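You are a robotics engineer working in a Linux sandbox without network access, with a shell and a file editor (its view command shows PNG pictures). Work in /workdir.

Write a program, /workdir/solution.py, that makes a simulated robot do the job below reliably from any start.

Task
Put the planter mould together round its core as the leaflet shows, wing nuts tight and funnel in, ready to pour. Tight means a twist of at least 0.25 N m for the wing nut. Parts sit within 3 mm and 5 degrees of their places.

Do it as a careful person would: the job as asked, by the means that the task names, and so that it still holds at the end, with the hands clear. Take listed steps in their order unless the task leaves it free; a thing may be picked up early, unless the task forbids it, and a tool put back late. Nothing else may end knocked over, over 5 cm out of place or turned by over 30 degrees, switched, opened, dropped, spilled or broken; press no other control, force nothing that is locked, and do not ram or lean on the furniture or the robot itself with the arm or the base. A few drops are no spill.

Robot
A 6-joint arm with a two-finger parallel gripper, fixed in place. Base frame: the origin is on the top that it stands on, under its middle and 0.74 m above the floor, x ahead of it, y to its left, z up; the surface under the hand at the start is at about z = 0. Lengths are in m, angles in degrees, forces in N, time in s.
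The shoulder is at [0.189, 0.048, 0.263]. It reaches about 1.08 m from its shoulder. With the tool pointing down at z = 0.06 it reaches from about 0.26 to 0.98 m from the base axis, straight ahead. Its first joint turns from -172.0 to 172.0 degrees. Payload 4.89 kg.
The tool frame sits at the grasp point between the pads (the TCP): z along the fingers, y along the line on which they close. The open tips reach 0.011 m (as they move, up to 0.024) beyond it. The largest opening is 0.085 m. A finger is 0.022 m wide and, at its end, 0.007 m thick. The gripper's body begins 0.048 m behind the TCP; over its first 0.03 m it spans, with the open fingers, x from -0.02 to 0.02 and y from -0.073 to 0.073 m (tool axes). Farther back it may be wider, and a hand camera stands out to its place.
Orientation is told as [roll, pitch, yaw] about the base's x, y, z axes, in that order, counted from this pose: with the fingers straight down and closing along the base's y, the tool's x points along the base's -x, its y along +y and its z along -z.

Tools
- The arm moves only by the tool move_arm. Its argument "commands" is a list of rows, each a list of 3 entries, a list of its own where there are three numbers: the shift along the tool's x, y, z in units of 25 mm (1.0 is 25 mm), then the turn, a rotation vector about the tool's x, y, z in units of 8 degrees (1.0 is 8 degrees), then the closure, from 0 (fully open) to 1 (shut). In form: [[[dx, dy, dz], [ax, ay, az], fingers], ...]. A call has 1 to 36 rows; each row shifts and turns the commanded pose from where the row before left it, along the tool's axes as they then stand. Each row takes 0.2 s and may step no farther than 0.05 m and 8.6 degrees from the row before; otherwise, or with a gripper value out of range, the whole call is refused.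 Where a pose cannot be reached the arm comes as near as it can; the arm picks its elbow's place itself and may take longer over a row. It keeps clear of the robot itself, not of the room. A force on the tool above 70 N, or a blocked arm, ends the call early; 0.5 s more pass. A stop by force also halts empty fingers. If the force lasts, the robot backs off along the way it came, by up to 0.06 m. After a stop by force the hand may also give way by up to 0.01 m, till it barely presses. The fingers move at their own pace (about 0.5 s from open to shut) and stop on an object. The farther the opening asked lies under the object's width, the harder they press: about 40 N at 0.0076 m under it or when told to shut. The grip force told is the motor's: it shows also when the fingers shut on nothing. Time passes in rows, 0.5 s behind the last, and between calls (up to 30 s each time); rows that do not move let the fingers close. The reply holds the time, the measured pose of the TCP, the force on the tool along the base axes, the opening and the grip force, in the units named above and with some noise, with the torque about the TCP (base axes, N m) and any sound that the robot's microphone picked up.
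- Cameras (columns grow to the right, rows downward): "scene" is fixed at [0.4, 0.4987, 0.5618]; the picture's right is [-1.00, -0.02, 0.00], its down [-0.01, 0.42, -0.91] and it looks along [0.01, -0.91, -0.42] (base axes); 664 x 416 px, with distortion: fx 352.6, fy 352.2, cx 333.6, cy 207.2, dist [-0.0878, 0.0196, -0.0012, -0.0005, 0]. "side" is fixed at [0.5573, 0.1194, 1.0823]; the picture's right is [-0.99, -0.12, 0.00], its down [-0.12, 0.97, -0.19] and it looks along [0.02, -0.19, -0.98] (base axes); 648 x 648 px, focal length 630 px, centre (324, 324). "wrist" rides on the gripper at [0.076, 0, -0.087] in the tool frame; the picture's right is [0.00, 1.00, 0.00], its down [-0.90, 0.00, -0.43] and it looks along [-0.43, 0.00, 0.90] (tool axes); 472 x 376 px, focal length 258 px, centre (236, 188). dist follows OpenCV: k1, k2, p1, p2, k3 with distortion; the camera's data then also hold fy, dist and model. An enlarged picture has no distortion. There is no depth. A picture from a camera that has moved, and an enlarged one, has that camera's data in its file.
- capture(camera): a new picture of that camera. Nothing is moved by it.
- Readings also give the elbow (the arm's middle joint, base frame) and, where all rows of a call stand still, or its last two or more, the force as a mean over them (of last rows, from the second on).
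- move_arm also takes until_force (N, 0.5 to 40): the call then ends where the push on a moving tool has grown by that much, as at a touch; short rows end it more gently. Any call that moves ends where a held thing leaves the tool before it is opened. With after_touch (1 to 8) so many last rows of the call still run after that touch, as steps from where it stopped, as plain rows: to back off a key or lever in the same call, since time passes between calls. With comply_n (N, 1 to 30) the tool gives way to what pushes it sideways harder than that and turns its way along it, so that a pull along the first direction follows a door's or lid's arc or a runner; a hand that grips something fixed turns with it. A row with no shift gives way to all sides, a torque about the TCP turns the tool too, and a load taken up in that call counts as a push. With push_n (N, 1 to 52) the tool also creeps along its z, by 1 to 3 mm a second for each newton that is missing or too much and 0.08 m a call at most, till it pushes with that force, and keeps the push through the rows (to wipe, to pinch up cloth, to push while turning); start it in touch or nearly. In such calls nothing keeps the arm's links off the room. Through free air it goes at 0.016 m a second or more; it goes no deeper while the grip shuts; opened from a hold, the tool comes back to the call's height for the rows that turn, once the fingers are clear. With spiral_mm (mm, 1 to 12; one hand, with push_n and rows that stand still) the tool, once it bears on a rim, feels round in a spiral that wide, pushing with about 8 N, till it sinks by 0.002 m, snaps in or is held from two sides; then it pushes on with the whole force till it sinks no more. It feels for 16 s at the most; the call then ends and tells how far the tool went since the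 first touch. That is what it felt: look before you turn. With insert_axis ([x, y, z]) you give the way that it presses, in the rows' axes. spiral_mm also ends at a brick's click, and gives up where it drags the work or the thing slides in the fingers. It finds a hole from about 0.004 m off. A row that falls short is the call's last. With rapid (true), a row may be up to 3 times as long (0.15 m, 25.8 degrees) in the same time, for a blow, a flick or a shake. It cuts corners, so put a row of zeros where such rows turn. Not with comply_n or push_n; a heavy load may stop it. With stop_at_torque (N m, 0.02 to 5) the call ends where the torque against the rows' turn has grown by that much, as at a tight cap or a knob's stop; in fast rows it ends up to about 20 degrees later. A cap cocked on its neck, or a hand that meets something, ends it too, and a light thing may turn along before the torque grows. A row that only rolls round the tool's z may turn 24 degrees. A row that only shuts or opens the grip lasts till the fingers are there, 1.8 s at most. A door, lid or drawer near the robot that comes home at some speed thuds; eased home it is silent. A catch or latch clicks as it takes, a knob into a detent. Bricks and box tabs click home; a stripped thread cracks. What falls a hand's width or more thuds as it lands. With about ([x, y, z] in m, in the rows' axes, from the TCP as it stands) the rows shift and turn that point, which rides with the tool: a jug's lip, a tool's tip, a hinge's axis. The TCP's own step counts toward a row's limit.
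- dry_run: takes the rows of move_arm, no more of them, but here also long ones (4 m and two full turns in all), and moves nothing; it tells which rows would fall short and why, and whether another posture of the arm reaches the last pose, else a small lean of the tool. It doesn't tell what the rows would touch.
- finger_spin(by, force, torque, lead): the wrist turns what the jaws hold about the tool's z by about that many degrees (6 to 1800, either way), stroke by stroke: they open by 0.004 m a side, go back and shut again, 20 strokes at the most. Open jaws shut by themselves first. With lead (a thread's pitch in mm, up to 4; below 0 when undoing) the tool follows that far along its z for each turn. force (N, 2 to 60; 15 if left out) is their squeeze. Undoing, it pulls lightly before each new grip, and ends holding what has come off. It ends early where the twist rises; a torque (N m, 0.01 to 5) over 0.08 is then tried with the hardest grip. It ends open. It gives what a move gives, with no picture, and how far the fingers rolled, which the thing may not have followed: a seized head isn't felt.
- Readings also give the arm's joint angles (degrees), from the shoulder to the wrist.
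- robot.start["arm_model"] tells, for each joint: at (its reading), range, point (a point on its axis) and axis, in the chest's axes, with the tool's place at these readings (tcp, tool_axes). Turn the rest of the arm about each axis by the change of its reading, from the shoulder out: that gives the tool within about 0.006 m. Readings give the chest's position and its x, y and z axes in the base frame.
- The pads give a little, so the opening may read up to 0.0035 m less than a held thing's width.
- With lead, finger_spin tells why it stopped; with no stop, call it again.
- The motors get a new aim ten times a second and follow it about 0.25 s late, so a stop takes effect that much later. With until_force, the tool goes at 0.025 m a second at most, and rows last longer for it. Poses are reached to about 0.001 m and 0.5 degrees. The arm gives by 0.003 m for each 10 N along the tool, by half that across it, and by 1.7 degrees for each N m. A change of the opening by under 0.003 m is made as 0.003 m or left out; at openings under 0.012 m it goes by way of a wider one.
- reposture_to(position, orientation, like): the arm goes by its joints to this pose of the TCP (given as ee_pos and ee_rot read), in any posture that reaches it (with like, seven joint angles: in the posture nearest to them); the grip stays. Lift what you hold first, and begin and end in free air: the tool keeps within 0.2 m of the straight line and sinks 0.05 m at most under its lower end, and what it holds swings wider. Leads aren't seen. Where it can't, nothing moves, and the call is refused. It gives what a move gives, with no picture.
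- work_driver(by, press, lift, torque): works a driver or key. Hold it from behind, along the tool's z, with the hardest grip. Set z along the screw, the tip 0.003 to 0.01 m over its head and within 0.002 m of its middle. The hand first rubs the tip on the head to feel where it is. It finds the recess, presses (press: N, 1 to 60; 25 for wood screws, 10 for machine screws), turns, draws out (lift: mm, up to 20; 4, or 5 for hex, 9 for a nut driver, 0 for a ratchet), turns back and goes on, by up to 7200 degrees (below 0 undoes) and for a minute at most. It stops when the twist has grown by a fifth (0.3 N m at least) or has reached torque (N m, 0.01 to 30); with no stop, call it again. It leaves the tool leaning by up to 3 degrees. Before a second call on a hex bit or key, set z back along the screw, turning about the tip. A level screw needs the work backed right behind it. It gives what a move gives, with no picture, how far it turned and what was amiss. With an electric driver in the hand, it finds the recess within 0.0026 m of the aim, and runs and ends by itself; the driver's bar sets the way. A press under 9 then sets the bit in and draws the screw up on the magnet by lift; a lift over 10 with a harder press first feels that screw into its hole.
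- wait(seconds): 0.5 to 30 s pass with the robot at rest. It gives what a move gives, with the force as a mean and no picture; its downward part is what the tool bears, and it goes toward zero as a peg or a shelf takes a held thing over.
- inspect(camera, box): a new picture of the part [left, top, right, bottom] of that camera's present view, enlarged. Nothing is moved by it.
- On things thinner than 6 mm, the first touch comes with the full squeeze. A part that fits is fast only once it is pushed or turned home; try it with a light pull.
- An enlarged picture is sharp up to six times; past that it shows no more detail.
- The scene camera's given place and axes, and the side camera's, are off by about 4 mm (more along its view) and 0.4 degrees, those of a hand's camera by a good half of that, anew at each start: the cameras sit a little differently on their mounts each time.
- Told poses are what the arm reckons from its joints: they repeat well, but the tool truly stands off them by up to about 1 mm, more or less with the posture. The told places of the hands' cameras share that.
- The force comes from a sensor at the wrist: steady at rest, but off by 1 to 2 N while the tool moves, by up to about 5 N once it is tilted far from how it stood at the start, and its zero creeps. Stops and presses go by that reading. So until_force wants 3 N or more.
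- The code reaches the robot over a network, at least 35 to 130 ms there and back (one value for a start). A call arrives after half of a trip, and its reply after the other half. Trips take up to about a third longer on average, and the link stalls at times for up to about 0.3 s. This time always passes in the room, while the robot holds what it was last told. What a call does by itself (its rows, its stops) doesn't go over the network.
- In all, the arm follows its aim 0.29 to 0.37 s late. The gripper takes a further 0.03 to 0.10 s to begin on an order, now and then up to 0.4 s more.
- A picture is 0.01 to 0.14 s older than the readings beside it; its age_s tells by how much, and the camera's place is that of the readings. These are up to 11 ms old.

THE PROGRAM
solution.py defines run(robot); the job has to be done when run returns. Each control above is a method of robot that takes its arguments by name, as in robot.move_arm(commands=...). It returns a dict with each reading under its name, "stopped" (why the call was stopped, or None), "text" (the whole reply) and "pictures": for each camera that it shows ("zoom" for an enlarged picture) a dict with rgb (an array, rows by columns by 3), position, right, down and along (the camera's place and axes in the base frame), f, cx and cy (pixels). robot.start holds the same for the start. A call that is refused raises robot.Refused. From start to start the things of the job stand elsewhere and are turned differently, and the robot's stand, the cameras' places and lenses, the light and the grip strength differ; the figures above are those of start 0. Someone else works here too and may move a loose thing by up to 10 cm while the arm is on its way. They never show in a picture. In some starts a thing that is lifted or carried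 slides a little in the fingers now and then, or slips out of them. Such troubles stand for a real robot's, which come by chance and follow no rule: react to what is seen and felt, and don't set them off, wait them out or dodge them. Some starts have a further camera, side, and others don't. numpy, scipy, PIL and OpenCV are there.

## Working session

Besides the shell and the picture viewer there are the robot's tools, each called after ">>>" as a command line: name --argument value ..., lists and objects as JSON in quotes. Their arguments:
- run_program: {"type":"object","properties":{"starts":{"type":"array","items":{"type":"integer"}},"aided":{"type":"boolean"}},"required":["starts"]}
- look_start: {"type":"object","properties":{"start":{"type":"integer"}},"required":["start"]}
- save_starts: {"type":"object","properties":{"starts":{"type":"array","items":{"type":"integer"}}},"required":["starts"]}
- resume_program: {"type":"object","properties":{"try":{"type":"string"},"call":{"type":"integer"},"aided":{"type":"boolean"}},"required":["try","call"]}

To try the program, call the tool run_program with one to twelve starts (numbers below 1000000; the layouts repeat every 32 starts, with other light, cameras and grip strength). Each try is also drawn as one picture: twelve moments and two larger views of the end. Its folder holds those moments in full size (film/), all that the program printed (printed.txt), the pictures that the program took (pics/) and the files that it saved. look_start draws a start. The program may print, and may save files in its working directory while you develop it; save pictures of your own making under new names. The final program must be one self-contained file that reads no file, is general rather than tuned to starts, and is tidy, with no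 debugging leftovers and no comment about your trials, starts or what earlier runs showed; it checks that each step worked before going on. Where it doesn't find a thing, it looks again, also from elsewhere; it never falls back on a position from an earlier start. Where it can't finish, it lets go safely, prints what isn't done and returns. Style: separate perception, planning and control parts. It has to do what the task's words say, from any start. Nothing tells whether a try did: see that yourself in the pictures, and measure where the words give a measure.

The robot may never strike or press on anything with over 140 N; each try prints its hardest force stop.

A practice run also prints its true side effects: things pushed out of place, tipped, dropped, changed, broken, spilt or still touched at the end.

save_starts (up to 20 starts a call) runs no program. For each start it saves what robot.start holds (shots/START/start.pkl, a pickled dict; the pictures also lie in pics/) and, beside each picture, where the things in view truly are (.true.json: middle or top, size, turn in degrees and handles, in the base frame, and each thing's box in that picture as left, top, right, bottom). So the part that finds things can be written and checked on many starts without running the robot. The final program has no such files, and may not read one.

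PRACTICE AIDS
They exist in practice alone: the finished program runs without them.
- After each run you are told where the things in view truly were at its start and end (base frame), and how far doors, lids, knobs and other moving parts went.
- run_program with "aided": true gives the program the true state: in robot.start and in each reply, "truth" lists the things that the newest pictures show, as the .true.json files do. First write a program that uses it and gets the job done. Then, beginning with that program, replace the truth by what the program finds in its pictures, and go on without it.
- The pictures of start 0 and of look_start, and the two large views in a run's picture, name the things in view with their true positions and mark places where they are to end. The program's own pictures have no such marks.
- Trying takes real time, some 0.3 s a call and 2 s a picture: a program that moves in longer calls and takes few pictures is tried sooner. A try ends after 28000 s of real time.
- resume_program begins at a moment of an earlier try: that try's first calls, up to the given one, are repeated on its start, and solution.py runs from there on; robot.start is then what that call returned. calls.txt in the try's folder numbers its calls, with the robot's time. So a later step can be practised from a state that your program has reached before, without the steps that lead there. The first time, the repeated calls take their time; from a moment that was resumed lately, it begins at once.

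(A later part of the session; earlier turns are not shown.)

```bash
cd /workdir && cat build.py && cat src/a_geometry.py src/b_parts.py
```

```text
import glob,sys
src=''.join(open(f).read() for f in sorted(glob.glob('/workdir/src/*.py')))
for f in sys.argv[1:]: src+='\n\n'+open(f).read()
open('/workdir/solution.py','w').write(src); compile(src,'solution.py','exec'); print(src.count('\n'),'lines')
import itertools
from functools import cached_property, lru_cache

import cv2
import numpy as np
from scipy.ndimage import uniform_filter
from scipy.sparse.csgraph import dijkstra
from scipy.spatial import cKDTree
from scipy.spatial.transform import Rotation

MM = 1e-3
UP = np.array([0.0, 0.0, 1.0])


# ======================================================================================
# Geometry: rigid transforms and triangle meshes
# ======================================================================================

def unit(v):
    return v / np.maximum(np.linalg.norm(v, axis=-1, keepdims=True), 1e-12)


def cross(a, b):
    return np.array([a[1] * b[2] - a[2] * b[1], a[2] * b[0] - a[0] * b[2], a[0] * b[1] - a[1] * b[0]])


def frame(rot=None, pos=(0.0, 0.0, 0.0)):
    T = np.eye(4)
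    if rot is not None:
        T[:3, :3] = rot
    T[:3, 3] = pos
    return T


def shift(x=0.0, y=0.0, z=0.0):
    return frame(pos=(x, y, z))


def turn(axis, degrees):
    c, s = np.cos(np.radians(degrees)), np.sin(np.radians(degrees))
    i, j = {"x": (1, 2), "y": (2, 0), "z": (0, 1)}[axis]
    T = np.eye(4)
    T[i, i], T[i, j], T[j, i], T[j, j] = c, -s, s, c
    return T


def twist(x):
    """The transform with shift x[:3] and rotation vector x[3:6]."""
    return frame(cv2.Rodrigues(np.asarray(x[3:6], float))[0], x[:3])


def inverse(T):
    return np.linalg.inv(T)


def apply(T, points):
    return points @ T[:3, :3].T + T[:3, 3]


def nudged(T, x):
    """T shifted by x[:3] and turned by x[3:6] about its own origin, in the outer axes."""
    return frame(twist(x)[:3, :3] @ T[:3, :3], T[:3, 3] + x[:3])


def rotation_vector(rot):
    return Rotation.from_matrix(rot[:3, :3]).as_rotvec()


def gap(A, B):
    """Distance (m) and angle (degrees) between two poses."""
    cosine = (np.trace(A[:3, :3].T @ B[:3, :3]) - 1) / 2
    return np.linalg.norm(A[:3, 3] - B[:3, 3]), np.degrees(np.arccos(np.clip(cosine, -1, 1)))


def angle_between(a, b):
    return np.degrees(np.arccos(np.clip(unit(a) @ unit(b), -1, 1)))


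def swung(T, a, b):
    """T turned about its own origin by the least turn that takes direction a to direction b."""
    return nudged(T, np.r_[0, 0, 0, unit(cross(a, b)) * np.radians(angle_between(a, b))])


def heading(v):
    return np.degrees(np.arctan2(v[1], v[0]))


def wrap(degrees, period=360.0):
    return (degrees + period / 2) % period - period / 2


def distinct(poses, distance, degrees, most):
    """The first few poses that lie some way or some angle apart."""
    chosen = []
    for pose in poses:
        if len(chosen) < most and all(max(np.divide(gap(pose, other), (distance, degrees))) > 1 for other in chosen):
            chosen.append(pose)
    return chosen


def straight(start, end, step=0.03, degrees=7.0):
    """Evenly spaced poses along the straight way from start (left out) to end."""
    distance, angle = gap(start, end)
    count = max(1, int(np.ceil(max(distance / step, angle / degrees))))
    x = np.r_[end[:3, 3] - start[:3, 3], rotation_vector(end @ inverse(start))]
    return [nudged(start, x * k / count) for k in range(1, count + 1)]


class Mesh:
    """Closed triangle surfaces, with the edges that can show in a picture."""

    def __init__(self, solids):
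        vertices, faces, count = [], [], 0
        for v, f in solids:
            _, first, index = np.unique(np.round(v, 7) + 0.0, axis=0, return_index=True, return_inverse=True)
            f = first[index.ravel()][f]
            f = f[(f[:, 0] != f[:, 1]) & (f[:, 1] != f[:, 2]) & (f[:, 0] != f[:, 2])]
            if np.sum(v[f[:, 0]] * np.cross(v[f[:, 1]], v[f[:, 2]])) < 0:
                f = f[:, ::-1]
            vertices.append(v)
            faces.append(f + count)
            count += len(v)
        self.vertices, self.faces = np.vstack(vertices), np.vstack(faces)
        self.triangles = self.vertices[self.faces]
        a, b, c = self.triangles.transpose(1, 0, 2)
        self.normals, self.area = unit(np.cross(b - a, c - a) * 1e6), np.linalg.norm(np.cross(b - a, c - a), axis=1).sum() / 2
        pairs = np.sort(self.faces[:, [[0, 1], [1, 2], [2, 0]]].reshape(-1, 2), axis=1)
        order = np.lexsort(pairs.T)
        twin = np.flatnonzero(np.all(pairs[order[1:]] == pairs[order[:-1]], axis=1))
        self.edges = pairs[order[twin]]
        self.sides = np.stack([order[twin], order[twin + 1]], axis=1) // 3
        self.crease = np.sum(self.normals[self.sides[:, 0]] * self.normals[self.sides[:, 1]], axis=1) < 0.9

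    def facing(self, eye):
        return np.sum(self.normals * (eye - self.triangles[:, 0]), axis=1) > 0

    def encloses(self, points):
        """Whether each point lies inside, as the solid angle that the surface takes up round it tells."""
        a, b, c = unit(self.triangles - points[:, None, None]).transpose(2, 0, 1, 3)
        angles = np.arctan2(np.sum(a * np.cross(b, c), axis=2), 1 + np.sum(a * b + b * c + c * a, axis=2))
        return angles.sum(axis=1) > np.pi

    def hides(self, eye, points):
        """Whether the mesh lies between the eye and each point (both in the mesh's frame)."""
        a, b, c = (self.triangles[self.facing(eye)] - eye).transpose(1, 0, 2)
        rays = points - eye
        rays = (rays - unit(rays) * 0.4 * MM).astype(np.float32)
        hit = np.ones((len(rays), len(a)), bool)
        for p, q in ((a, b), (b, c), (c, a)):
            hit &= rays @ unit(np.cross(p, q) * 1e6).T.astype(np.float32) < -2e-7
        normal = unit(np.cross(b - a, c - a) * 1e6)
        hit &= rays @ normal.T.astype(np.float32) < np.sum(normal * a, axis=1)
        return hit.any(axis=1)


def sweep(sections, closed):
    """The solid through a series of outlines (sections x corners x 3), as a ring or with capped ends."""
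    m, n = sections.shape[:2]
    i, j = np.meshgrid(np.arange(m if closed else m - 1), np.arange(n), indexing="ij")
    a, b, c, d = i * n + j, i * n + (j + 1) % n, (i + 1) % m * n + (j + 1) % n, (i + 1) % m * n + j
    faces = [np.stack(f, axis=-1).reshape(-1, 3) for f in ((a, b, c), (a, c, d))]
    if not closed:
        fan = np.array([(0, k + 1, k) for k in range(1, n - 1)])
        faces += [fan, fan[:, ::-1] + (m - 1) * n]
    return sections.reshape(-1, 3), np.vstack(faces)


def lathe(profile, steps, at=(0.0, 0.0), phase=0.0):
    """The solid of revolution of a closed (radius, height) outline given in mm."""
    r, z = np.array(profile, float).T
    angle = np.radians(phase) + np.arange(steps)[:, None] * 2 * np.pi / steps
    return sweep(np.stack([at[0] + r * np.cos(angle), at[1] + r * np.sin(angle), z + 0 * angle], axis=-1) * MM, True)


def slab(outline, low, high):
    """The prism over a convex (x, y) outline, in mm."""
    return sweep(np.array([[(x, y, z) for x, y in outline] for z in (low, high)], float) * MM, False)


def rectangle(half_x, half_y):
    return [(half_x, half_y), (-half_x, half_y), (-half_x, -half_y), (half_x, -half_y)]


def moved(solid, T):
    return apply(T, solid[0]), solid[1]


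# ======================================================================================
# The parts of the mould and the hand (dimensions in mm, origins at the bottom)
# ======================================================================================

def plate_solids(steps):
    rings = [((110, 75), 0), ((110, 75), 20), ((51.1, 51.1), 20), ((50.9, 50.9), 17)]
    body = sweep(np.array([[(x, y, z) for x, y in rectangle(*half)] for half, z in rings]) * MM, False)
    stud = [(0, 20), (8, 20), (8, 107.2), (4, 107.2), (4, 130), (3, 132.7), (0, 132.7)]
    return [body] + [lathe(stud, steps // 2, at=(x, 0)) for x in (-80, 80)]


def foot_solids(steps):
    rib = sweep(np.array([[(x, -3, 8), (x, 3, 8), (x, 0, 11)] for x in (26, 47)]) * MM, False)
    return [slab(rectangle(50, 50), 0, 7.9),
            lathe([(46.8, 8), (49.9, 8), (49.9, 12), (48.3, 12), (46.8, 10.4)], steps),
            lathe([(0, 8), (27.2, 8), (27.2, 20.5), (25.6, 22), (0, 22)], 8),
            lathe([(0, 22), (5, 22), (5, 31.5), (3.5, 33), (0, 33)], steps // 2)] + [
        moved(rib, turn("z", angle)) for angle in (0, 90, 180, 270)]


def core_solids(steps):
    return [lathe([(0, 0), (19, 0), (16.2, 37), (13.5, 40), (6, 40), (6, 59), (5, 60), (0, 60)], steps)]


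def side_solids(steps):
    """A quarter of the wall; the mould's axis lies SIDE_RADIUS behind its origin."""
    sections = []
    for share, end in [(-1, True)] + [(s, False) for s in np.linspace(-1, 1, steps // 4 + 1)] + [(1, True)]:
        corners = []
        for radius, z in [(27.6, 0), (46, 0), (46, 48), (42, 48), (42, 64), (40, 66), (27.6, 66)]:
            angle = share * (np.pi / 4 - (0.2 if end else 3.4) / radius)
            if radius < 30:
                radius *= np.cos(np.pi / 8) / np.cos(abs(angle) - np.pi / 8)
            corners.append((radius * np.cos(angle) - SIDE_RADIUS, radius * np.sin(angle), max(z, 3.2 * end)))
        sections.append(corners)
    return [sweep(np.array(sections) * MM, False)]


def collar_solids(steps):
    return [lathe([(44.1, 0), (48, 0), (48, 34), (44.1, 34), (42.6, 32.5), (42.6, 1.5)], steps)]


def bar_solids(steps):
    def with_hole(x, radius, left, right):
        angle = np.arange(steps // 2) * 4 * np.pi / steps
        way = np.stack([np.cos(angle), np.sin(angle)], axis=1)
        border = way / np.abs(way).max(axis=1, keepdims=True)
        border = np.stack([np.interp(border[:, 0], [-1, 1], [left, right]), 16.85 * border[:, 1]], axis=1)
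        hole, mouth = way * radius + (x, 0), way * (radius + 1.5) + (x, 0)
        rings = [(border, 0), (border, 13.85), (mouth, 13.85), (hole, 12.4), (hole, 1.5), (mouth, 0)]
        return np.stack([np.c_[ring, np.full(len(ring), z)] for ring, z in rings], axis=1) * MM

    thirds = [(-80, 4.5, -97.85, -40), (0, 7.7, -40, 40), (80, 4.5, 40, 97.85)]
    solids = [sweep(with_hole(*third), True) for third in thirds]
    vertices = np.vstack([v for v, _ in solids])
    faces = np.vstack([f + k * len(solids[0][0]) for k, (_, f) in enumerate(solids)])
    seam = np.all(np.isclose(np.abs(vertices[faces][..., 0]), 40 * MM), axis=1) & (np.ptp(vertices[faces][..., 0], axis=1) < MM)
    return [(vertices, faces[~seam])]


def nut_solids(steps):
    outline = [(7, 2.4), (20.2, 7.2), (21, 9), (21, 19.6), (19.9, 21.8), (16.7, 23), (11.9, 21.9), (7, 11)]
    wing = moved(slab(outline, -1.9, 1.9), turn("x", 90))
    hub = lathe([(5.3, 0), (9.5, 0), (8.1, 13), (4.7, 13), (4.1, 1.2)], steps // 2)
    return [hub, wing, moved(wing, turn("z", 180))]


def funnel_solids(steps):
    return [lathe([(4.7, 0), (6.3, 0), (7.3, 1), (7.3, 13.5), (10.7, 13.5), (26, 36), (26, 48), (24, 48), (24, 36.7),
                   (4.7, 13.7)], steps)]


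def leaflet_solids(_):
    return [sweep(np.array([[(x, 0, 0), (x, 153.5, 265), (x, 193, 0)] for x in (-210, 210)]) * MM, False)]


def surface_points(mesh, spacing):
    """Points that cover a mesh, about one in each cube of the given size."""
    points = []
    for a, b, c in mesh.triangles:
        u, v = (np.linspace(0, 1, int(1.5 * np.linalg.norm(edge) / spacing) + 2) for edge in (b - a, c - b))
        points.append((a + u[:, None, None] * (b - a + v[None, :, None] * (c - b))).reshape(-1, 3))
    points = np.vstack([mesh.vertices] + points)
    return points[np.unique(np.floor(points / spacing), axis=0, return_index=True)[1]]


class Kind:
    """A kind of part: its shape, its colour, the ways it can lie (upright first), its symmetry and how many there are."""

    def __init__(self, name, colour, solids, tilts, period, reversible=False, count=1):
        self.name, self.colour, self.period, self.reversible, self.count = name, colour, period, reversible, count
        self.mesh, self.rough = Mesh(solids(64)), Mesh(solids(16))
        self.centre = (self.mesh.vertices.min(axis=0) + self.mesh.vertices.max(axis=0)) / 2
        self.radius = np.linalg.norm(self.mesh.vertices - self.centre, axis=1).max()
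        self.points = surface_points(Mesh(solids(32)), np.interp(self.radius, [0.1, 0.14, 0.27], [3, 6, 8]) * MM)
        self.rests = [self.grounded(shift(*-apply(tilt, self.centre)) @ tilt) for tilt in tilts]

    @cached_property
    def bulk(self):
        """Points spread through the part's material."""
        points = np.random.default_rng(0).uniform(self.mesh.vertices.min(axis=0), self.mesh.vertices.max(axis=0), (900, 3))
        return points[self.rough.encloses(points)][:100]

    def grounded(self, pose):
        """The pose raised or lowered till the part just touches the table."""
        return shift(z=-apply(pose, self.mesh.vertices)[:, 2].min()) @ pose

    def lying(self, rest, x, y, yaw):
        return shift(x, y) @ turn("z", yaw) @ self.rests[rest]

    def right_way_up(self, pose):
        flipped = self.reversible and pose[2, 2] < 0
        return pose @ shift(z=2 * self.centre[2]) @ INVERTED if flipped else pose

    def alike(self, pose, other, degrees=20):
        """Whether the part has nearly the same attitude in two poses."""
        if self.period == 0:
            return angle_between(pose[:3, 2], other[:3, 2]) < degrees
        return any(gap(pose, other @ turn("z", yaw))[1] < degrees for yaw in range(0, 360, self.period))

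    def span(self, rest):
        """After how many degrees of yaw the part looks the same again as it lies; 0 if it always does."""
        return self.period if abs(self.rests[rest][2, 2]) > 0.999 else 360


SIDE_RADIUS = 33.0
UPRIGHT, INVERTED = np.eye(4), turn("x", 180)
PLATE = Kind("plate", "grey", plate_solids, [UPRIGHT], 180)
FOOT = Kind("foot piece", "blue", foot_solids, [UPRIGHT], 90)
CORE = Kind("core", "grey", core_solids, [UPRIGHT, turn("x", 94.3)], 0)
SIDE = Kind("side piece", "teal", side_solids,
            [UPRIGHT, turn("y", -90), *(turn("y", 90) @ turn("z", roll) for roll in (-11.2, 11.2)), INVERTED], 360, count=4)
COLLAR = Kind("collar", "orange", collar_solids, [UPRIGHT, turn("x", 90)], 0, reversible=True)
BAR = Kind("clamp bar", "wood", bar_solids, [UPRIGHT, turn("x", 90)], 180, reversible=True)
NUT = Kind("wing nut", "brass", nut_solids,
           [UPRIGHT, *(turn("x", 96.6) @ turn("z", roll) for roll in (0, -14.5, 14.5))], 180, count=2)
FUNNEL = Kind("funnel", "yellow", funnel_solids, [UPRIGHT, turn("x", 62.6), INVERTED, turn("x", 90)], 0)
KINDS = [PLATE, FOOT, CORE, SIDE, COLLAR, BAR, NUT, FUNNEL]
LEAFLET = Kind("leaflet", "grey", leaflet_solids, [UPRIGHT], 360)
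PLINTH = Mesh([slab([(152, 133), (-115, 133), (-115, -217), (152, -217)], 66, 103)])

FULL_OPENING, PAD_HALF = 0.0853, 0.011


def finger_reach(opening):
    """How far the finger tips stand beyond the TCP at an opening."""
    return np.sqrt(0.0572 ** 2 - (opening / 2 - 0.0053) ** 2) - 0.0325


@lru_cache(maxsize=64)
def hand_boxes(opening):
    """The hand as boxes in the tool frame: (lowest corners, highest corners). The first two are the fingers."""
    y, tip = opening / 2 / MM, finger_reach(opening) / MM
    paired = [((-11, y, tip - 38), (11, y + 7.2, tip)),
              ((-14, y + 6, tip - 38), (14, y + 14, tip - 30)),
              ((-20, y + 1, tip - 56), (20, y + 31, tip - 38)),
              ((-20, 0, -94), (20, 62 + 0.27 * y, tip - 56))]
    boxes = []
    for (x0, y0, z0), (x1, y1, z1) in paired:
        boxes += [((x0, y0, z0), (x1, y1, z1)), ((x0, -y1, z0), (x1, -y0, z1))]
    boxes += [((-20, -35, -90), (20, 35, -48)), ((-38, -38, -135), (38, 38, -84)), ((-57, -19, -114), (-35, 19, -72)),
              ((38, -7, -125), (70, 7, -96)), ((64, -16, -114), (97, 16, -74))]
    return np.array(boxes).transpose(1, 0, 2) * MM


def box_corners(low, high):
    pick = np.array(list(itertools.product((0, 1), repeat=3)))
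    return low[:, None] + pick * (high - low)[:, None]
```

```bash
cd /workdir && cat src/f_arm.py src/g1_scout.py
```

```text
# ======================================================================================
# Control: the arm and its camera
# ======================================================================================

class Mishap(Exception):
    """A step went wrong in a way that looking again and another attempt may put right."""


class Missing(Exception):
    """The job cannot go on."""


class Arm:
    """Turns tool poses into rows, and keeps the latest readings. Its aim is the pose last commanded."""

    FELL_SHORT = "the arm fell short"

    def __init__(self, robot):
        self.robot, self.offset = robot, np.zeros(3)
        self.read(robot.start)
        self.aim, self.opening = self.pose, FULL_OPENING

    def read(self, reply):
        turned = Rotation.from_euler("xyz", reply["ee_rot"], degrees=True).as_matrix()
        self.pose = frame(turned, self.offset + reply["ee_pos"]) @ TOOL_DOWN
        self.force, self.torque = np.array(reply["ft_force"]), np.array(reply["torque"])
        self.width, self.joints = reply["width"], np.delete(reply["joint angles"], 2)
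        return reply["stopped"]

    def follow(self, poses, **options):
        """Goes through the poses, one a row; returns why the arm stopped early, or None."""
        for first in range(0, len(poses), 36):
            way = [self.aim] + poses[first:first + 36]
            closure = float(np.clip(1 - self.opening / FULL_OPENING, 0, 1))
            steps = [inverse(a) @ b for a, b in zip(way, way[1:])]
            rows = [[(s[:3, 3] / 0.025).tolist(), (np.degrees(rotation_vector(s)) / 8).tolist(), closure] for s in steps]
            try:
                reply = self.robot.move_arm(commands=rows, **options)
            except self.robot.Refused as refusal:
                raise Mishap(f"a move was refused: {refusal}")
            stopped = self.read(reply)
            if not stopped and ("out of reach" in reply["text"] or self._miss(way[-1]) > 8):
                stopped = self.FELL_SHORT
            if stopped:
                nearest = min((p for a, b in zip(way, way[1:]) for p in straight(a, b, 0.5 * MM, 0.5)), key=self._miss)
                self.aim = nearest if self._miss(nearest) < 1 else self.pose
                return stopped
            self.aim = way[-1]
        return None

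    def _miss(self, pose):
        return np.linalg.norm(np.divide(gap(self.pose, pose), (2.5 * MM, 2.0)))

    def go(self, *poses, step=0.02, **options):
        """Goes straight from pose to pose."""
        return self.follow([p for a, b in zip([self.aim, *poses], poses) for p in straight(a, b, step)], **options)

    def travel(self, leg):
        """Follows one leg of a route through free air; returns why the arm stopped early, or None."""
        self._take_stock()
        stopped = self.follow(straight(self.aim, leg[0], 0.049, 8.5) + leg[1:])
        self._take_stock()
        return stopped

    def _take_stock(self):
        """Rows add up on the commanded pose, so a free arm that stands well off its aim has had another aim."""
        if max(np.divide(gap(self.pose, self.aim), (1.6 * MM, 0.75))) > 1:
            self.aim = self.pose

    def grip(self, opening):
        self.opening = opening
        return self.follow([self.aim])

    def settle(self, pose):
        """Steers the tool closely to a pose; returns why the arm stopped early, or None."""
        stopped = None
        for _ in range(3):
            if not stopped and max(np.divide(gap(self.pose, pose), (0.5 * MM, 0.5))) > 1:
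                stopped = self.go(self.steered(pose), step=0.01)
        return stopped

    def steered(self, pose):
        """The pose to aim at so that the tool, which stands a little off its aim, arrives at the given one."""
        return frame((pose @ inverse(self.pose) @ self.aim)[:3, :3], pose[:3, 3] + self.aim[:3, 3] - self.pose[:3, 3])


class Eyes:
    """Takes pictures with the hand's camera."""

    def __init__(self, robot, arm):
        self.robot, self.arm, self.lens = robot, arm, np.zeros(7)
        self.sample = robot.capture(camera="wrist")["pictures"]["wrist"]
        self.mount = inverse(arm.pose) @ Picture(self.sample, self.lens, np.eye(4), arm.width).told

    def align(self, tools, pictures):
        """Finds the camera's mount, and the offset between the arm's readings and the pictures' told places."""
        terms = np.vstack([np.c_[np.eye(3, 2), tool[:3, :3]] for tool in tools] + [0.1 * np.eye(2, 5)])
        places = np.concatenate([picture.told[:3, 3] - tool[:3, 3] for tool, picture in zip(tools, pictures)] + [[0, 0]])
        x = np.linalg.lstsq(terms, places, rcond=None)[0]
        turns = Rotation.from_matrix([(inverse(tool) @ picture.told)[:3, :3] for tool, picture in zip(tools, pictures)])
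        self.mount = frame(turns.mean().as_matrix(), x[2:])
        self.arm.offset[:2] += x[:2]
        self.arm.aim = shift(*x[:2]) @ self.arm.aim

    def wide(self):
        return self._picture(self.robot.capture(camera="wrist")["pictures"]["wrist"])

    def close(self, points, margin=0.012):
        """A picture enlarged on some points and their surroundings."""
        view = Picture(self.sample, self.lens, self.mount, self.arm.width)
        view.told = self.arm.pose @ self.mount
        return self.enlarged(np.clip(view.pixels(points), 0, view.size), margin * view.pixels_per_metre(points.mean(axis=0)))

    def enlarged(self, pixels, margin):
        whole = np.array(self.sample["rgb"].shape[1::-1])
        share = np.max((np.ptp(pixels, axis=0) + 2 * margin) / whole)
        if share > 0.85:
            return self.wide()
        size = np.rint(whole * max(share, 0.2))
        corner = np.clip(np.rint((pixels.min(axis=0) + pixels.max(axis=0) - size) / 2), 0, whole - size)
        reply = self.robot.inspect(camera="wrist", box=[int(v) for v in (*corner, *(corner + size))])
        return self._picture(reply["pictures"]["zoom"])

    def _picture(self, data):
        picture = Picture(data, self.lens, self.mount, self.arm.width)
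        self.arm.pose = picture.tool
        return picture


# ======================================================================================
# Control: looking for things
# ======================================================================================

class Scout:
    """Carries the camera about to keep the world up to date."""

    def __init__(self, robot):
        self.arm, self.kinematics, self.world = Arm(robot), Kinematics(robot.start), World()
        self.eyes = Eyes(robot, self.arm)
        self.used_views, self.checked = [], []

    def space(self, but=None):
        return Space(self.kinematics, self.world.clouds(but), self.world.wall)

    def travel(self, pose, opening, load=None):
        legs = Router(self.space(), opening, load).route(self.arm.aim, pose)
        if legs is None:
            raise Mishap("no free way")
        self._go_along(legs)

    def _go_along(self, legs):
        arm = self.arm
        for leg in legs:
            stopped = arm.travel(leg)
            if stopped == arm.FELL_SHORT:
                self.kinematics.bar(arm.joints, leg[-1])
            if stopped:
                raise Mishap(f"stopped on the way: {stopped}")

    def go_to_see(self, target, distance, **wishes):
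        """Brings a target into view; whether there is a way."""
        space = self.space()
        for pose in itertools.islice(viewpoints(space, self.eyes.mount, target, distance, self.arm.joints, **wishes), 3):
            legs = Router(space, self.arm.opening).route(self.arm.aim, pose)
            if legs:
                try:
                    self._go_along(legs)
                    return True
                except Mishap as mishap:
                    print(f"Looking from elsewhere: {mishap}.")
        return False

    def survey(self):
        """Maps the table from high above, finds the leaflet, the plate and the parts, and calibrates the camera."""
        floor, base, space = self.world.floor, self.kinematics.base, self.space()
        azimuth, pictures = heading(self.arm.pose[:3, 3] - base), []
        waiting = [a for a in wrap(azimuth + 30.0 * np.arange(-5, 6)) if space.admits(outlook(base, a), FULL_OPENING, 0.01)]
        over_table = waiting
        while over_table:
            azimuth = min(over_table, key=lambda a: abs(a - azimuth))
            waiting.remove(azimuth)
            self.travel(outlook(base, azimuth), self.arm.opening)
            pictures.append(self.eyes.wide())
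            floor.add_bare(pictures[-1])
            ahead = np.array([base + 0.5 * turn("z", a)[:3, 0] for a in waiting]).reshape(-1, 3)
            over_table = list(itertools.compress(waiting, floor.at(floor.inside(0), ahead)))
        self.world.place_leaflet(pictures)
        floor.foreign = floor.inside(0.015) & ~floor.bare
        for picture in pictures:
            floor.foreign &= ~floor.cells_of(picture, hidden_by(picture, self.world.things()) & ~picture.hand_mask)
        self.sweep(0.45, lambda: False)
        self.find_plate()
        self.calibrate()
        self.world.place_leaflet(pictures)
        self.world.bystanders = floor.clutter()

    def calibrate(self):
        """Corrects the camera's told place by looking at the plate from several sides."""
        plate, tools, pictures = self.world.plate, [], []
        first = np.copysign(120, -self.arm.joints[5])
        for roll, distance in ((first / 2, 0.5), (first, 0.22), (0, 0.22), (-first, 0.22)):
            if self.go_to_see(plate.pose[:3, 3] + 0.04 * UP, distance, rolls=roll + np.array([-20, 0, 20])):
                tools.append(self.arm.pose)
                pictures.append(self.eyes.close(plate.points))
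        plate.pose[2, 3] = 0.0
        fit = Fit([plate], pictures, leeway(4, 4, 1, 0, 0, 2), self.world.scattered,
                  lens_spread=np.r_[leeway(2.5, 2.5, 3, 0.3, 0.3, 0.3), 0.003])
        if len(pictures) < 2 or fit.score < 0.6:
            self.world.plate_lost = True
            raise Mishap("the plate is not where it was seen")
        self.eyes.align(tools, pictures)
        self.eyes.lens += fit.lens_change
        plate.pose = fit.poses[0]

    def sweep(self, distance, done, everywhere=False, kind=None):
        """Looks at whatever is unknown on the table, or at all of it, till done() holds; also for strays of a kind."""
        floor, (normal, offset) = self.world.floor, self.world.wall
        x, y, _ = floor.cells.transpose(2, 0, 1)
        waiting = floor.near(self.kinematics.base, 1.12) & (floor.cells @ normal < offset)
        waiting &= (x > PLINTH.vertices[:, 0].max()) | (np.abs(y - PLINTH.vertices[:, 1].mean()) > 0.2)
        while not done():
            wanted = waiting & ((floor.inside(0.02) if everywhere else floor.occupied) | floor.frontier)
            target = floor.densest(wanted, 0.4 * distance, self.arm.pose[:3, 3])
            if target is None:
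                return
            waiting &= ~floor.near(target, 0.2 * distance)
            if self.go_to_see(target, distance, used=self.used_views):
                picture = self.world.observe(self.eyes)
                sharp = ~widened(np.pad(picture.hand_mask[1:-1, 1:-1], 1, constant_values=True), 25)
                waiting &= ~(floor.cells_of(picture, sharp) & floor.near(target, 0.8 * distance))
                if kind and not done():
                    self.follow_traces(kind, picture)

    def search(self, kind, done):
        """Looks ever closer and more widely for a part of a kind, till done() holds; whether it does."""
        self.sweep(0.3, done)
        for distance in (0.42, 0.3):
            self.checked = []
            if kind is not PLATE:
                self.look_round(self.world.plate.centre, kind, done)
            self.sweep(distance, done, True, None if kind is PLATE else kind)
        return done()

    def look_round(self, place, kind, done):
        """Looks at a place from several sides, till done() holds."""
        used = []
        while len(used) < 3 and not done() and self.go_to_see(place, 0.33, used=used):
            picture = self.world.observe(self.eyes)
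            used.append(picture.eye)
            if not done():
                self.follow_traces(kind, picture)

    def follow_traces(self, kind, picture):
        """Looks closely at whatever has a kind's colour in a picture and is not yet known, till it finds such a part."""
        world = self.world
        witness = Witness(picture, kind, world.things())
        for place in witness.places(world.floor.region(picture) | np.isfinite(witness.depth))[:3]:
            if all(np.linalg.norm((place - other)[:2]) > 0.04 for other in self.checked):
                self.checked.append(place)
                part = self.stray_at(kind, place)
                if part and part.grade > (0.55 if kind is NUT else 0.66):
                    world.add_stray(part)
                    return

    def stray_at(self, kind, place, but=None):
        """The part of a kind that shows best near a place from several sides, in whatever attitude; or None."""
        witnesses, known = [], self.world.things(but)
        for margin in (0.05, 0.04, 0.015, 0.015):
            if self.go_to_see(place, 0.2 + kind.radius, used=[witness.picture.eye for witness in witnesses], size=0.03):
                picture = self.eyes.close(place + kind.radius * np.vstack([np.eye(3), -np.eye(3)]), margin)
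                witnesses.append(Witness(picture, kind, known))
                place = meeting_point(witnesses, place, kind.radius)
        if sum(witness.traces.any() for witness in witnesses) < 2:
            return None
        return recognise_stray(witnesses, kind, known, place)

    def find_plate(self):
        world = self.world
        if world.plate_lost and world.plate and self.go_to_see(world.plate.centre, 0.35):
            if not world.locate_mould(self.eyes.wide(), world.newest):
                world.observe(self.eyes)
        if not self.search(PLATE, lambda: not world.plate_lost):
            raise Missing("the plate was not found")

    def find_lost(self):
        """Looks for the part that has got away, first where it was last."""
        world, kind, self.checked = self.world, self.world.lost.kind, []
        self.look_round(world.lost.centre, kind, lambda: world.accounts_for(kind))
        world.lost = None
        self.search(kind, lambda: world.accounts_for(kind))

    def find(self, kind, rank):
        """The best ranked loose part of a kind, as it shows from near by."""
        world = self.world
        for _ in range(8):
            self.find_plate()
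            if not self.search(kind, lambda: world.loose_of(kind)):
                world.forget_loose()
                if not self.search(kind, lambda: world.loose_of(kind)):
                    raise Missing(f"a {kind.name} was not found")
            part = min(world.loose_of(kind), key=rank)
            if not self.go_to_see(part.centre, 0.28, used=self.used_views, size=part.kind.radius + 0.03):
                raise Mishap(f"the {kind.name} is out of sight")
            self.used_views.append(apply(self.arm.pose, self.eyes.mount[:3, 3]))
            seen = world.examine(self.eyes, part)
            if seen is None:
                world.lost = part
                self.find_lost()
            elif not world.plate_lost:
                return seen if seen.stray or seen.grade > (0.45 if kind is NUT else 0.65) else self.second_look(seen)
        raise Mishap(f"the {kind.name} does not show clearly")

    def second_look(self, part):
        """A part that shows poorly as it would lie on the table may lean on something."""
        stray = self.stray_at(part.kind, part.centre, but=part)
        if stray is None or stray.grade < part.grade + 0.1 or np.linalg.norm(stray.centre - part.centre) > 0.04:
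            return part
        self.world.loose.remove(part)
        self.world.add_stray(stray)
        return stray
```

```bash
cd /workdir && cat src/g2_hand.py src/h_job.py
```

```text
# ======================================================================================
# Control: taking parts up, setting them down and seating them
# ======================================================================================

class Hand:
    """Moves one part at a time. While it holds one, `hold` is that part's pose in the tool frame."""

    OVER_STUDS = 0.15

    def __init__(self, scout):
        self.scout, self.arm, self.eyes, self.world = scout, scout.arm, scout.eyes, scout.world
        self.holding, self.grasp, self.hold, self.origin = False, None, None, None

    @property
    def part(self):
        return Part(self.grasp.kind, self.arm.pose @ self.hold)

    @property
    def gripping(self):
        return self.holding and self.arm.width > 0.6 * self.grasp.pinch.width

    def pick(self, part, grasp):
        arm, planned, pinch = self.arm, part.pose, grasp.pinch
        arm.opening = pinch.opening
        self.scout.travel(backed_off(part.pose @ grasp.tool, Planner.APPROACH), arm.opening)
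        if not locate([part], self.eyes.close(part.points), play_of(part, 2.5, 3), self.world.things(but=part)):
            raise Mishap(f"the {part.kind.name} is not where it was seen")
        if max(np.divide(gap(planned, part.pose), (0.006, 10))) > 1:
            raise Mishap(f"the {part.kind.name} lies otherwise than planned for")
        grasp = min((other for other in grasps_of(part) if other.pinch is pinch),
                    key=lambda other: gap(other.tool, grasp.tool)[1], default=grasp)
        tool = part.pose @ grasp.tool
        if arm.go(backed_off(tool, 0.045), backed_off(tool, 0.02), step=0.005, until_force=8) or arm.go(
                arm.steered(tool), step=0.004, until_force=8):
            self.let_go(pinch)
            raise Mishap(f"the hand met something on its way to the {part.kind.name}")
        if not self._shut_on(pinch, part.points[:, 2].min() * part.stray):
            self.let_go(pinch)
            raise Mishap(f"the fingers did not close on the {part.kind.name} as planned")
        self.holding, self.grasp, self.hold, self.origin = True, grasp, inverse(arm.pose) @ part.pose, arm.aim
        self.world.loose.remove(part)
        if self._move(shift(z=0.025) @ arm.aim, step=0.008, **({"until_force": 15} if part.stray else {})):
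            raise Mishap(f"the {part.kind.name} is caught on something")

    def _shut_on(self, pinch, ground):
        """Whether the fingers stop where they should. They reach farther as they shut, so near the ground they feel for it."""
        arm, planned, openings = self.arm, self.arm.pose, [0]
        spread, shut = (apply(arm.pose, box_corners(*hand_boxes(width)))[:2, :, 2].min() for width in (arm.width, pinch.width))
        if shut < ground + 3 * MM:
            touched = arm.go(shift(z=ground - spread - 5 * MM) @ arm.aim, step=1.5 * MM, until_force=4)
            arm.settle(shift(z=spread - shut + 0.6 * MM) @ arm.pose if touched else planned)
            openings.insert(0, pinch.width - 6 * MM)
        for opening in openings:
            arm.grip(opening)
            if abs(arm.width - pinch.width) > 4 * MM:
                return False
        return True

    def set_down(self, goal):
        """Sets the held part on the table, the same way up as in the goal as far as there is room for that."""
        self._carry(shift(z=0.03) @ goal)
        self._look_at_held()
        part, space = self.part, self.scout.space()
        levelled = swung(part.pose, part.pose[:3, :3] @ goal[2, :3], UP)
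        for pose in straight(part.pose, levelled, degrees=3)[::-1] + [part.pose]:
            pose = part.kind.grounded(pose)
            if space.admits(shift(z=2.5 * MM) @ pose @ inverse(self.hold), self.grasp.pinch.opening, 2 * MM):
                break
        self._steer(shift(z=0.01) @ pose)
        self._move(self._aim_for(shift(z=-3 * MM) @ pose), step=0.002, until_force=5)
        if self.part.points[:, 2].min() > 5 * MM:
            raise Mishap(f"the {part.kind.name} met something above the table")
        self.world.loose.append(self.part)
        self.let_go(self.grasp.pinch)

    def insert(self, seat, place):
        """Lowers the held part into its seat, at a place in the plate's frame, till it rests; keeps hold of it."""
        low = seat.entry + Planner.HOVER
        if self.OVER_STUDS - place[2, 3] > low + 0.025:
            self._carry(shift(z=self.OVER_STUDS - place[2, 3]) @ self.world.plate.pose @ place)
            self._look_at_both()
        for force in (8, 15, 25):
            self._carry(shift(z=low) @ self.world.plate.pose @ place)
            self._look_at_both()
            goal = self.world.plate.pose @ place
            if not self.scout.space().admits(goal @ inverse(self.hold), self.grasp.pinch.width + 0.008, 0.5 * MM):
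                raise Mishap(f"the {seat.kind.name} has slid too far in the fingers")
            self._lower(seat, goal, low, min(force, 8) if seat.kind is NUT else force)
            if self.part.pose[2, 3] - goal[2, 3] < (2.5 if seat.kind is NUT else 1.5) * MM:
                return
            self._move(self._aim_for(shift(z=low) @ goal), step=0.008)
        raise Mishap(f"the {seat.kind.name} does not go into its place")

    def _lower(self, seat, goal, height, force):
        """A side piece comes down a little outside its place, clear of its neighbours, and is then drawn in."""
        outward = shift(*goal[:3, 0] * 3 * MM) if seat.kind is SIDE else np.eye(4)
        self._steer(shift(z=height) @ outward @ goal)
        way = [shift(z=7 * MM) @ outward @ goal, shift(z=6 * MM) @ goal] if seat.kind is SIDE else []
        if not way or not self._move(*map(self._aim_for, way), step=0.005, until_force=force):
            self._move(self._aim_for(shift(z=-2.5 * MM) @ goal), step=0.002, until_force=force)

    def shove(self, part, start, end):
        """Pushes a part with the shut fingers; it then has to be found again."""
        arm = self.arm
        arm.grip(0)
        self.scout.travel(shift(z=0.05) @ start, 0)
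        if not arm.go(arm.steered(start), step=0.005, until_force=6):
            arm.go(arm.steered(end), step=0.005, until_force=8)
        self.world.loose.remove(part)
        self.world.lost = Part(part.kind, shift(*0.8 * (arm.pose - start)[:2, 3]) @ part.pose)
        arm.go(shift(z=0.05) @ arm.aim, step=0.012)

    def let_go(self, pinch):
        self.arm.grip(pinch.opening)
        self.holding = False
        self.arm.go(backed_off(self.arm.aim, Planner.APPROACH), step=0.012)

    def put_back(self):
        """Lowers what is still held where it came from, or else where the hand is, till it touches, and lets it go."""
        arm, kind = self.arm, self.grasp.kind
        if arm.width > 3 * MM:
            try:
                if np.linalg.norm((self.part.centre - self.world.plate.centre)[:2]) < 0.12:
                    arm.go(shift(z=max(0.01, self.OVER_STUDS - self.part.points[:, 2].min())) @ arm.aim)
                self._carry(shift(z=0.04) @ self.origin @ self.hold)
            except Mishap as mishap:
                print(f"Setting it down here: {mishap}.")
        if arm.width > 3 * MM:
            arm.go(shift(z=self.origin[2, 3] - arm.aim[2, 3] - 2 * MM) @ arm.aim, step=0.004, until_force=5)
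        self.world.lost = self.part if self.gripping else Part(kind, kind.lying(0, *self.part.centre[:2], 0))
        if arm.width > 3 * MM:
            self.let_go(self.grasp.pinch)
        self.holding, arm.opening = False, self.grasp.pinch.opening

    def _aim_for(self, pose):
        return self.arm.steered(pose @ inverse(self.hold))

    def _move(self, *poses, **options):
        stopped = self.arm.go(*poses, **options)
        self._check_grip(None if "until_force" in options else stopped)
        return stopped

    def _check_grip(self, stopped):
        if not self.gripping:
            raise Mishap(f"the {self.grasp.kind.name} slipped out of the fingers")
        if stopped:
            raise Mishap(f"stopped with the {self.grasp.kind.name}: {stopped}")

    def _carry(self, pose):
        self.scout.travel(pose @ inverse(self.hold), self.grasp.pinch.width, apply(self.hold, self.grasp.kind.points[::3]))

    def _steer(self, pose):
        self._check_grip(self.arm.settle(pose @ inverse(self.hold)))

    def _look_at_held(self):
        """Finds how the part sits in the fingers; whether it shows there."""
        picture = self.eyes.close(self.part.points)
        part = self.part
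        pads = self.arm.pose @ shift(z=finger_reach(self.arm.width) - 0.006)
        spun = part.kind.period or self.grasp.slant > 3 or part.kind is COLLAR
        shows = locate([part], picture, leeway(2, 0.7, 2, 1.5, 4, 2 if spun else 0), self.world.things(), about=pads)
        self.hold = inverse(picture.tool) @ part.pose
        return shows

    def _look_at_both(self):
        if not self._look_at_held():
            raise Mishap(f"the {self.grasp.kind.name} does not show between the fingers")
        if not self.world.locate_mould(self.eyes.wide(), self.part):
            raise Mishap("the mould is not where it was seen")


# ======================================================================================
# Control: screwing a wing nut down
# ======================================================================================

class NutDriver:
    """Takes a nut that sits on its stud by the hub, and runs it down in half turns."""

    THREAD, PRESS, HOVER, WIDE = 7.2 * MM, 1.5 * MM, 0.04, 0.054
    LAST_ROLL, TIGHT = 90.0, 0.5

    def __init__(self, scout):
        self.scout, self.arm, self.eyes, self.world = scout, scout.arm, scout.eyes, scout.world
        self.lean = np.eye(4)

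    def screw_down(self, seat):
        self._choose_lean(seat)
        wings = heading((self.world.plate.pose @ self._look(seat))[:3, 0])
        self._tighten(seat, wings)
        place = self._look(seat)
        if seat.pose[2, 3] - place[2, 3] < self.THREAD - 3 * MM:
            raise Mishap("the wing nut is stiff before it is down")
        self.world.accept(seat.pose @ shift(z=-self.THREAD) @ turn("z", heading(place[:3, 0])))

    def _tool(self, seat, wings):
        """The pose in which the pads take the hub, with their tips just above the clamp bar."""
        hub = (self.world.plate.pose @ seat.pose)[:3, 3] + (9 * MM - self.THREAD) * UP
        return shift(*hub) @ self.lean @ shift(z=finger_reach(0.017) - 4.5 * MM) @ turn("z", wings) @ TOOL_DOWN

    def _hover(self, seat, roll):
        outward = heading((self.world.plate.pose @ seat.pose)[:3, 3] - self.scout.kinematics.base)
        return backed_off(self._tool(seat, outward + roll), self.HOVER)

    def _choose_lean(self, seat):
        """The hand stands upright over the stud, or leans as little as the arm needs to get there."""
        space = self.scout.space()
        for angle, way in itertools.product(range(9), range(0, 360, 30)):
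            self.lean = turn("z", way) @ turn("y", angle) @ turn("z", -way)
            if space.admits(self._hover(seat, 0), self.WIDE, 2 * MM):
                return
        raise Mishap("the stud is out of reach")

    def _look(self, seat):
        """The nut's place on its stud, as it shows from above."""
        world = self.world
        self.arm.opening = self.WIDE
        for roll in (0, 70, -70):
            self.scout.travel(self._hover(seat, roll), self.WIDE)
            if not world.locate_mould(self.eyes.wide(), world.newest):
                raise Mishap("the mould is not where it was seen")
            middle = world.plate.pose @ seat.pose @ shift(z=-self.THREAD / 2)
            nuts = [Part(NUT, middle @ turn("z", yaw)) for yaw in range(0, 180, 30)]
            picture = self.eyes.close(np.vstack([nut.points for nut in nuts]))
            fit = max((Fit([nut], [picture], leeway(0.6, 0.6, 3, 2, 2, 10), world.things()) for nut in nuts),
                      key=lambda fit: fit.score)
            if fit.score > 0.5:
                world.on_trial = (seat, inverse(world.plate.pose) @ fit.poses[0])
                return world.on_trial[1]
        world.lost, world.on_trial = world.newest, None
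        raise Mishap("the wing nut is not on its stud")

    def _tighten(self, seat, wings):
        """Turns the nut, whose wings have the given heading, till it is tight."""
        arm = self.arm
        tool = self._tool(seat, heading(arm.pose[:3, 1]) - 90)
        arm.go(arm.steered(backed_off(tool, self.HOVER)))
        if arm.go(arm.steered(tool), step=0.005, until_force=8):
            raise Mishap("the hand met something on its way to the wing nut")
        axis = arm.steered(tool)[:3, 3]
        for _ in range(30):
            arm.go(frame(arm.aim[:3, :3], axis), step=0.004)
            self._roll(wrap(arm.joints[5] + heading(arm.pose[:3, 0]) - wings + 75, 180) - 75 - arm.joints[5], 22.5)
            idle_force, idle_torque = arm.force, arm.torque[2]
            arm.grip(0)
            if not 0.013 < arm.width < 0.023:
                arm.grip(self.WIDE)
                raise Mishap("the fingers did not close on the wing nut's hub")
            arm.go(shift(z=-self.PRESS) @ arm.aim)
            stopped = self._roll(self.LAST_ROLL - arm.joints[5], 12, stop_at_torque=0.15)
            axis[:2] += np.clip(0.1 * (arm.force - idle_force)[:2], -1, 1) * MM
            tight = stopped and self._pull_tight(idle_torque)
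            wings = heading(arm.pose[:3, 0])
            arm.grip(self.WIDE)
            if tight:
                return
        raise Mishap("the wing nut does not come tight")

    def _pull_tight(self, idle_torque):
        """Turns on in small steps while the nut resists; whether its twist came to what is wanted."""
        arm, high = self.arm, 0
        for step in range(20):
            arm.follow([arm.aim @ turn("z", 3.5)] * 3)
            twist_now = arm.torque[2] - idle_torque
            high = high + 1 if twist_now > self.TIGHT - 0.05 else 0
            if high == 2 or twist_now > self.TIGHT + 0.15:
                return True
            if arm.joints[5] > 165 or (step > 2 and twist_now < 0.1):
                break
        return False

    def _roll(self, degrees, step, **options):
        angles = np.linspace(0, degrees, int(abs(degrees) / step) + 2)[1:]
        return self.arm.follow([self.arm.aim @ turn("z", angle) for angle in angles], **options)


# ======================================================================================
# The job
# ======================================================================================

class Job:
    """Works through the leaflet's steps; after a mishap it frees the hand, looks again and tries anew."""

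    ATTEMPTS = 30

    def __init__(self, robot):
        self.scout, self.seats = Scout(robot), leaflet_steps()
        self.arm, self.world, self.hand = self.scout.arm, self.scout.world, Hand(self.scout)
        self.driver, self.doubted = NutDriver(self.scout), []
        self.start_afresh()

    def start_afresh(self):
        """Forgets the grasps, parts, spots and views that have been tried for the last seat."""
        self.shunned, self.misfits, self.awkward, self.used_spots, self.scout.used_views = [], [], [], [], []

    @property
    def open_seats(self):
        return [seat for seat in self.seats if seat not in self.world.seated]

    def run(self):
        try:
            self.persist(self.prepare, 6)
            self.start_afresh()
            for seat in self.seats:
                self.persist(lambda: self.advance(seat), self.ATTEMPTS)
                self.start_afresh()
        except Missing as reason:
            print(f"Stopped: {reason}. Not in place: {', '.join(seat.kind.name for seat in self.open_seats)}.")
        else:
            print("The mould is assembled, the wing nuts are tight and the funnel is in.")
        self.stand_clear()

    def persist(self, action, attempts):
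        for _ in range(attempts):
            try:
                if action():
                    return
            except Mishap as mishap:
                print(f"Trying again: {mishap}.")
                self.recover()
        raise Missing("too many attempts failed")

    def prepare(self):
        self.scout.survey()
        return True

    def advance(self, last):
        """Brings a part a step nearer to the first open seat; whether all seats up to the given one are filled."""
        world = self.world
        self.scout.find_plate()
        if world.lost:
            self.clear_up()
        while self.doubted and not world.on_trial:
            world.on_trial = (self.doubted[0], world.seated.pop(self.doubted.pop(0)))
            self.confirm()
        if not world.on_trial:
            self.fetch(self.open_seats[0])
        if world.on_trial and world.on_trial[0].kind is NUT:
            self.driver.screw_down(world.on_trial[0])
        elif world.on_trial:
            self.confirm()
        return not set(self.open_seats) & set(self.seats[:self.seats.index(last) + 1])

    def clear_up(self):
        """Finds the lost part. One lost at the mould may have knocked what stands free there out of its place."""
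        world = self.world
        if np.linalg.norm((world.lost.centre - world.plate.centre)[:2]) < 0.15 and world.lost.kind in (SIDE, COLLAR):
            self.doubted = [seat for seat in world.seated if seat.kind is SIDE]
        self.scout.find_lost()

    def fetch(self, seat):
        """Puts a part into the seat, or down where it can be taken better."""
        world, hand = self.world, self.hand
        part = self.scout.find(seat.kind, self.rank)
        space = self.scout.space(but=part)
        spots = free_spots(world.floor, space, part, self.used_spots[-2:])
        unfit = [pinch for pinch in self.misfits if self.misfits.count(pinch) > 1]
        plan = Planner(space, part, seat.goals(world.plate), spots, self.shunned, unfit).first_transfer()
        if plan is None:
            return self.make_way(part, space, spots)
        grasp, stop = plan
        self.shunned.append(part.pose @ grasp.tool)
        hand.pick(part, grasp)
        if stop.grasps is not None:
            hand.set_down(stop.pose)
            self.shunned, self.used_spots = [], self.used_spots + [stop.pose[:2, 3]]
            return
        place = inverse(world.plate.pose) @ stop.pose
        try:
            hand.insert(seat, place)
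        except Mishap:
            if not hand.gripping and np.linalg.norm((hand.part.pose - stop.pose)[:2, 3]) < 0.03:
                world.on_trial = (seat, place)
            self.misfits += [grasp.pinch] * hand.gripping
            raise
        hand.let_go(grasp.pinch)
        world.on_trial = (seat, place)

    def make_way(self, part, space, spots):
        """A part that cannot be taken is next planned for with fewer scruples, and after that pushed elsewhere."""
        world = self.world
        self.awkward.append(part.centre)
        if not part.stray or self.misfits:
            part.stray, self.misfits = True, []
            return
        fixed = [world.bystanders] + [thing.points for thing in world.things() if thing not in world.loose]
        stroke = shove_of(space, part, world.floor, fixed, spots, 0.45 * part.kind.radius * (len(self.awkward) % 2))
        if stroke is None:
            raise Mishap(f"there is no way to take the {part.kind.name}")
        self.hand.shove(part, *stroke)

    def rank(self, part):
        troubles = sum(np.linalg.norm(part.centre - place) < 0.03 for place in self.awkward)
        in_the_way = np.linalg.norm((part.centre - self.world.plate.centre)[:2]) < 0.1
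        return troubles - 2.5 * in_the_way + np.linalg.norm(part.centre - self.arm.pose[:3, 3])

    def confirm(self):
        """Counts the part on trial as seated if it shows in its place, else as lost."""
        world, scout = self.world, self.scout
        for view in range(3):
            if view:
                scout.go_to_see(world.newest.centre, 0.2, used=scout.used_views)
                if not world.locate_mould(scout.eyes.wide(), world.newest):
                    raise Mishap("the mould is not where it was seen")
            scout.used_views.append(apply(self.arm.pose, scout.eyes.mount[:3, 3]))
            part, goal = world.newest, world.newest
            spread = leeway(1.5, 1.5, 1.5, 1.5, 1.5, 2 if part.kind.period else 0)
            shows = locate([part], scout.eyes.close(part.points), spread, world.things())
            if shows and np.linalg.norm(part.centre - goal.centre) < 2.5 * MM and gap(part.pose, goal.pose)[1] < 4:
                return world.accept(world.on_trial[1])
        world.lost, world.on_trial = goal, None
        raise Mishap(f"the {part.kind.name} does not sit in its place")

    def recover(self):
        if self.hand.holding and self.world.on_trial:
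            self.hand.let_go(self.hand.grasp.pinch)
        elif self.hand.holding:
            self.hand.put_back()

    def stand_clear(self):
        try:
            if self.world.plate:
                self.scout.go_to_see(self.world.plate.centre, 0.45)
        except Mishap as mishap:
            print(mishap)


def run(robot):
    Job(robot).run()
```

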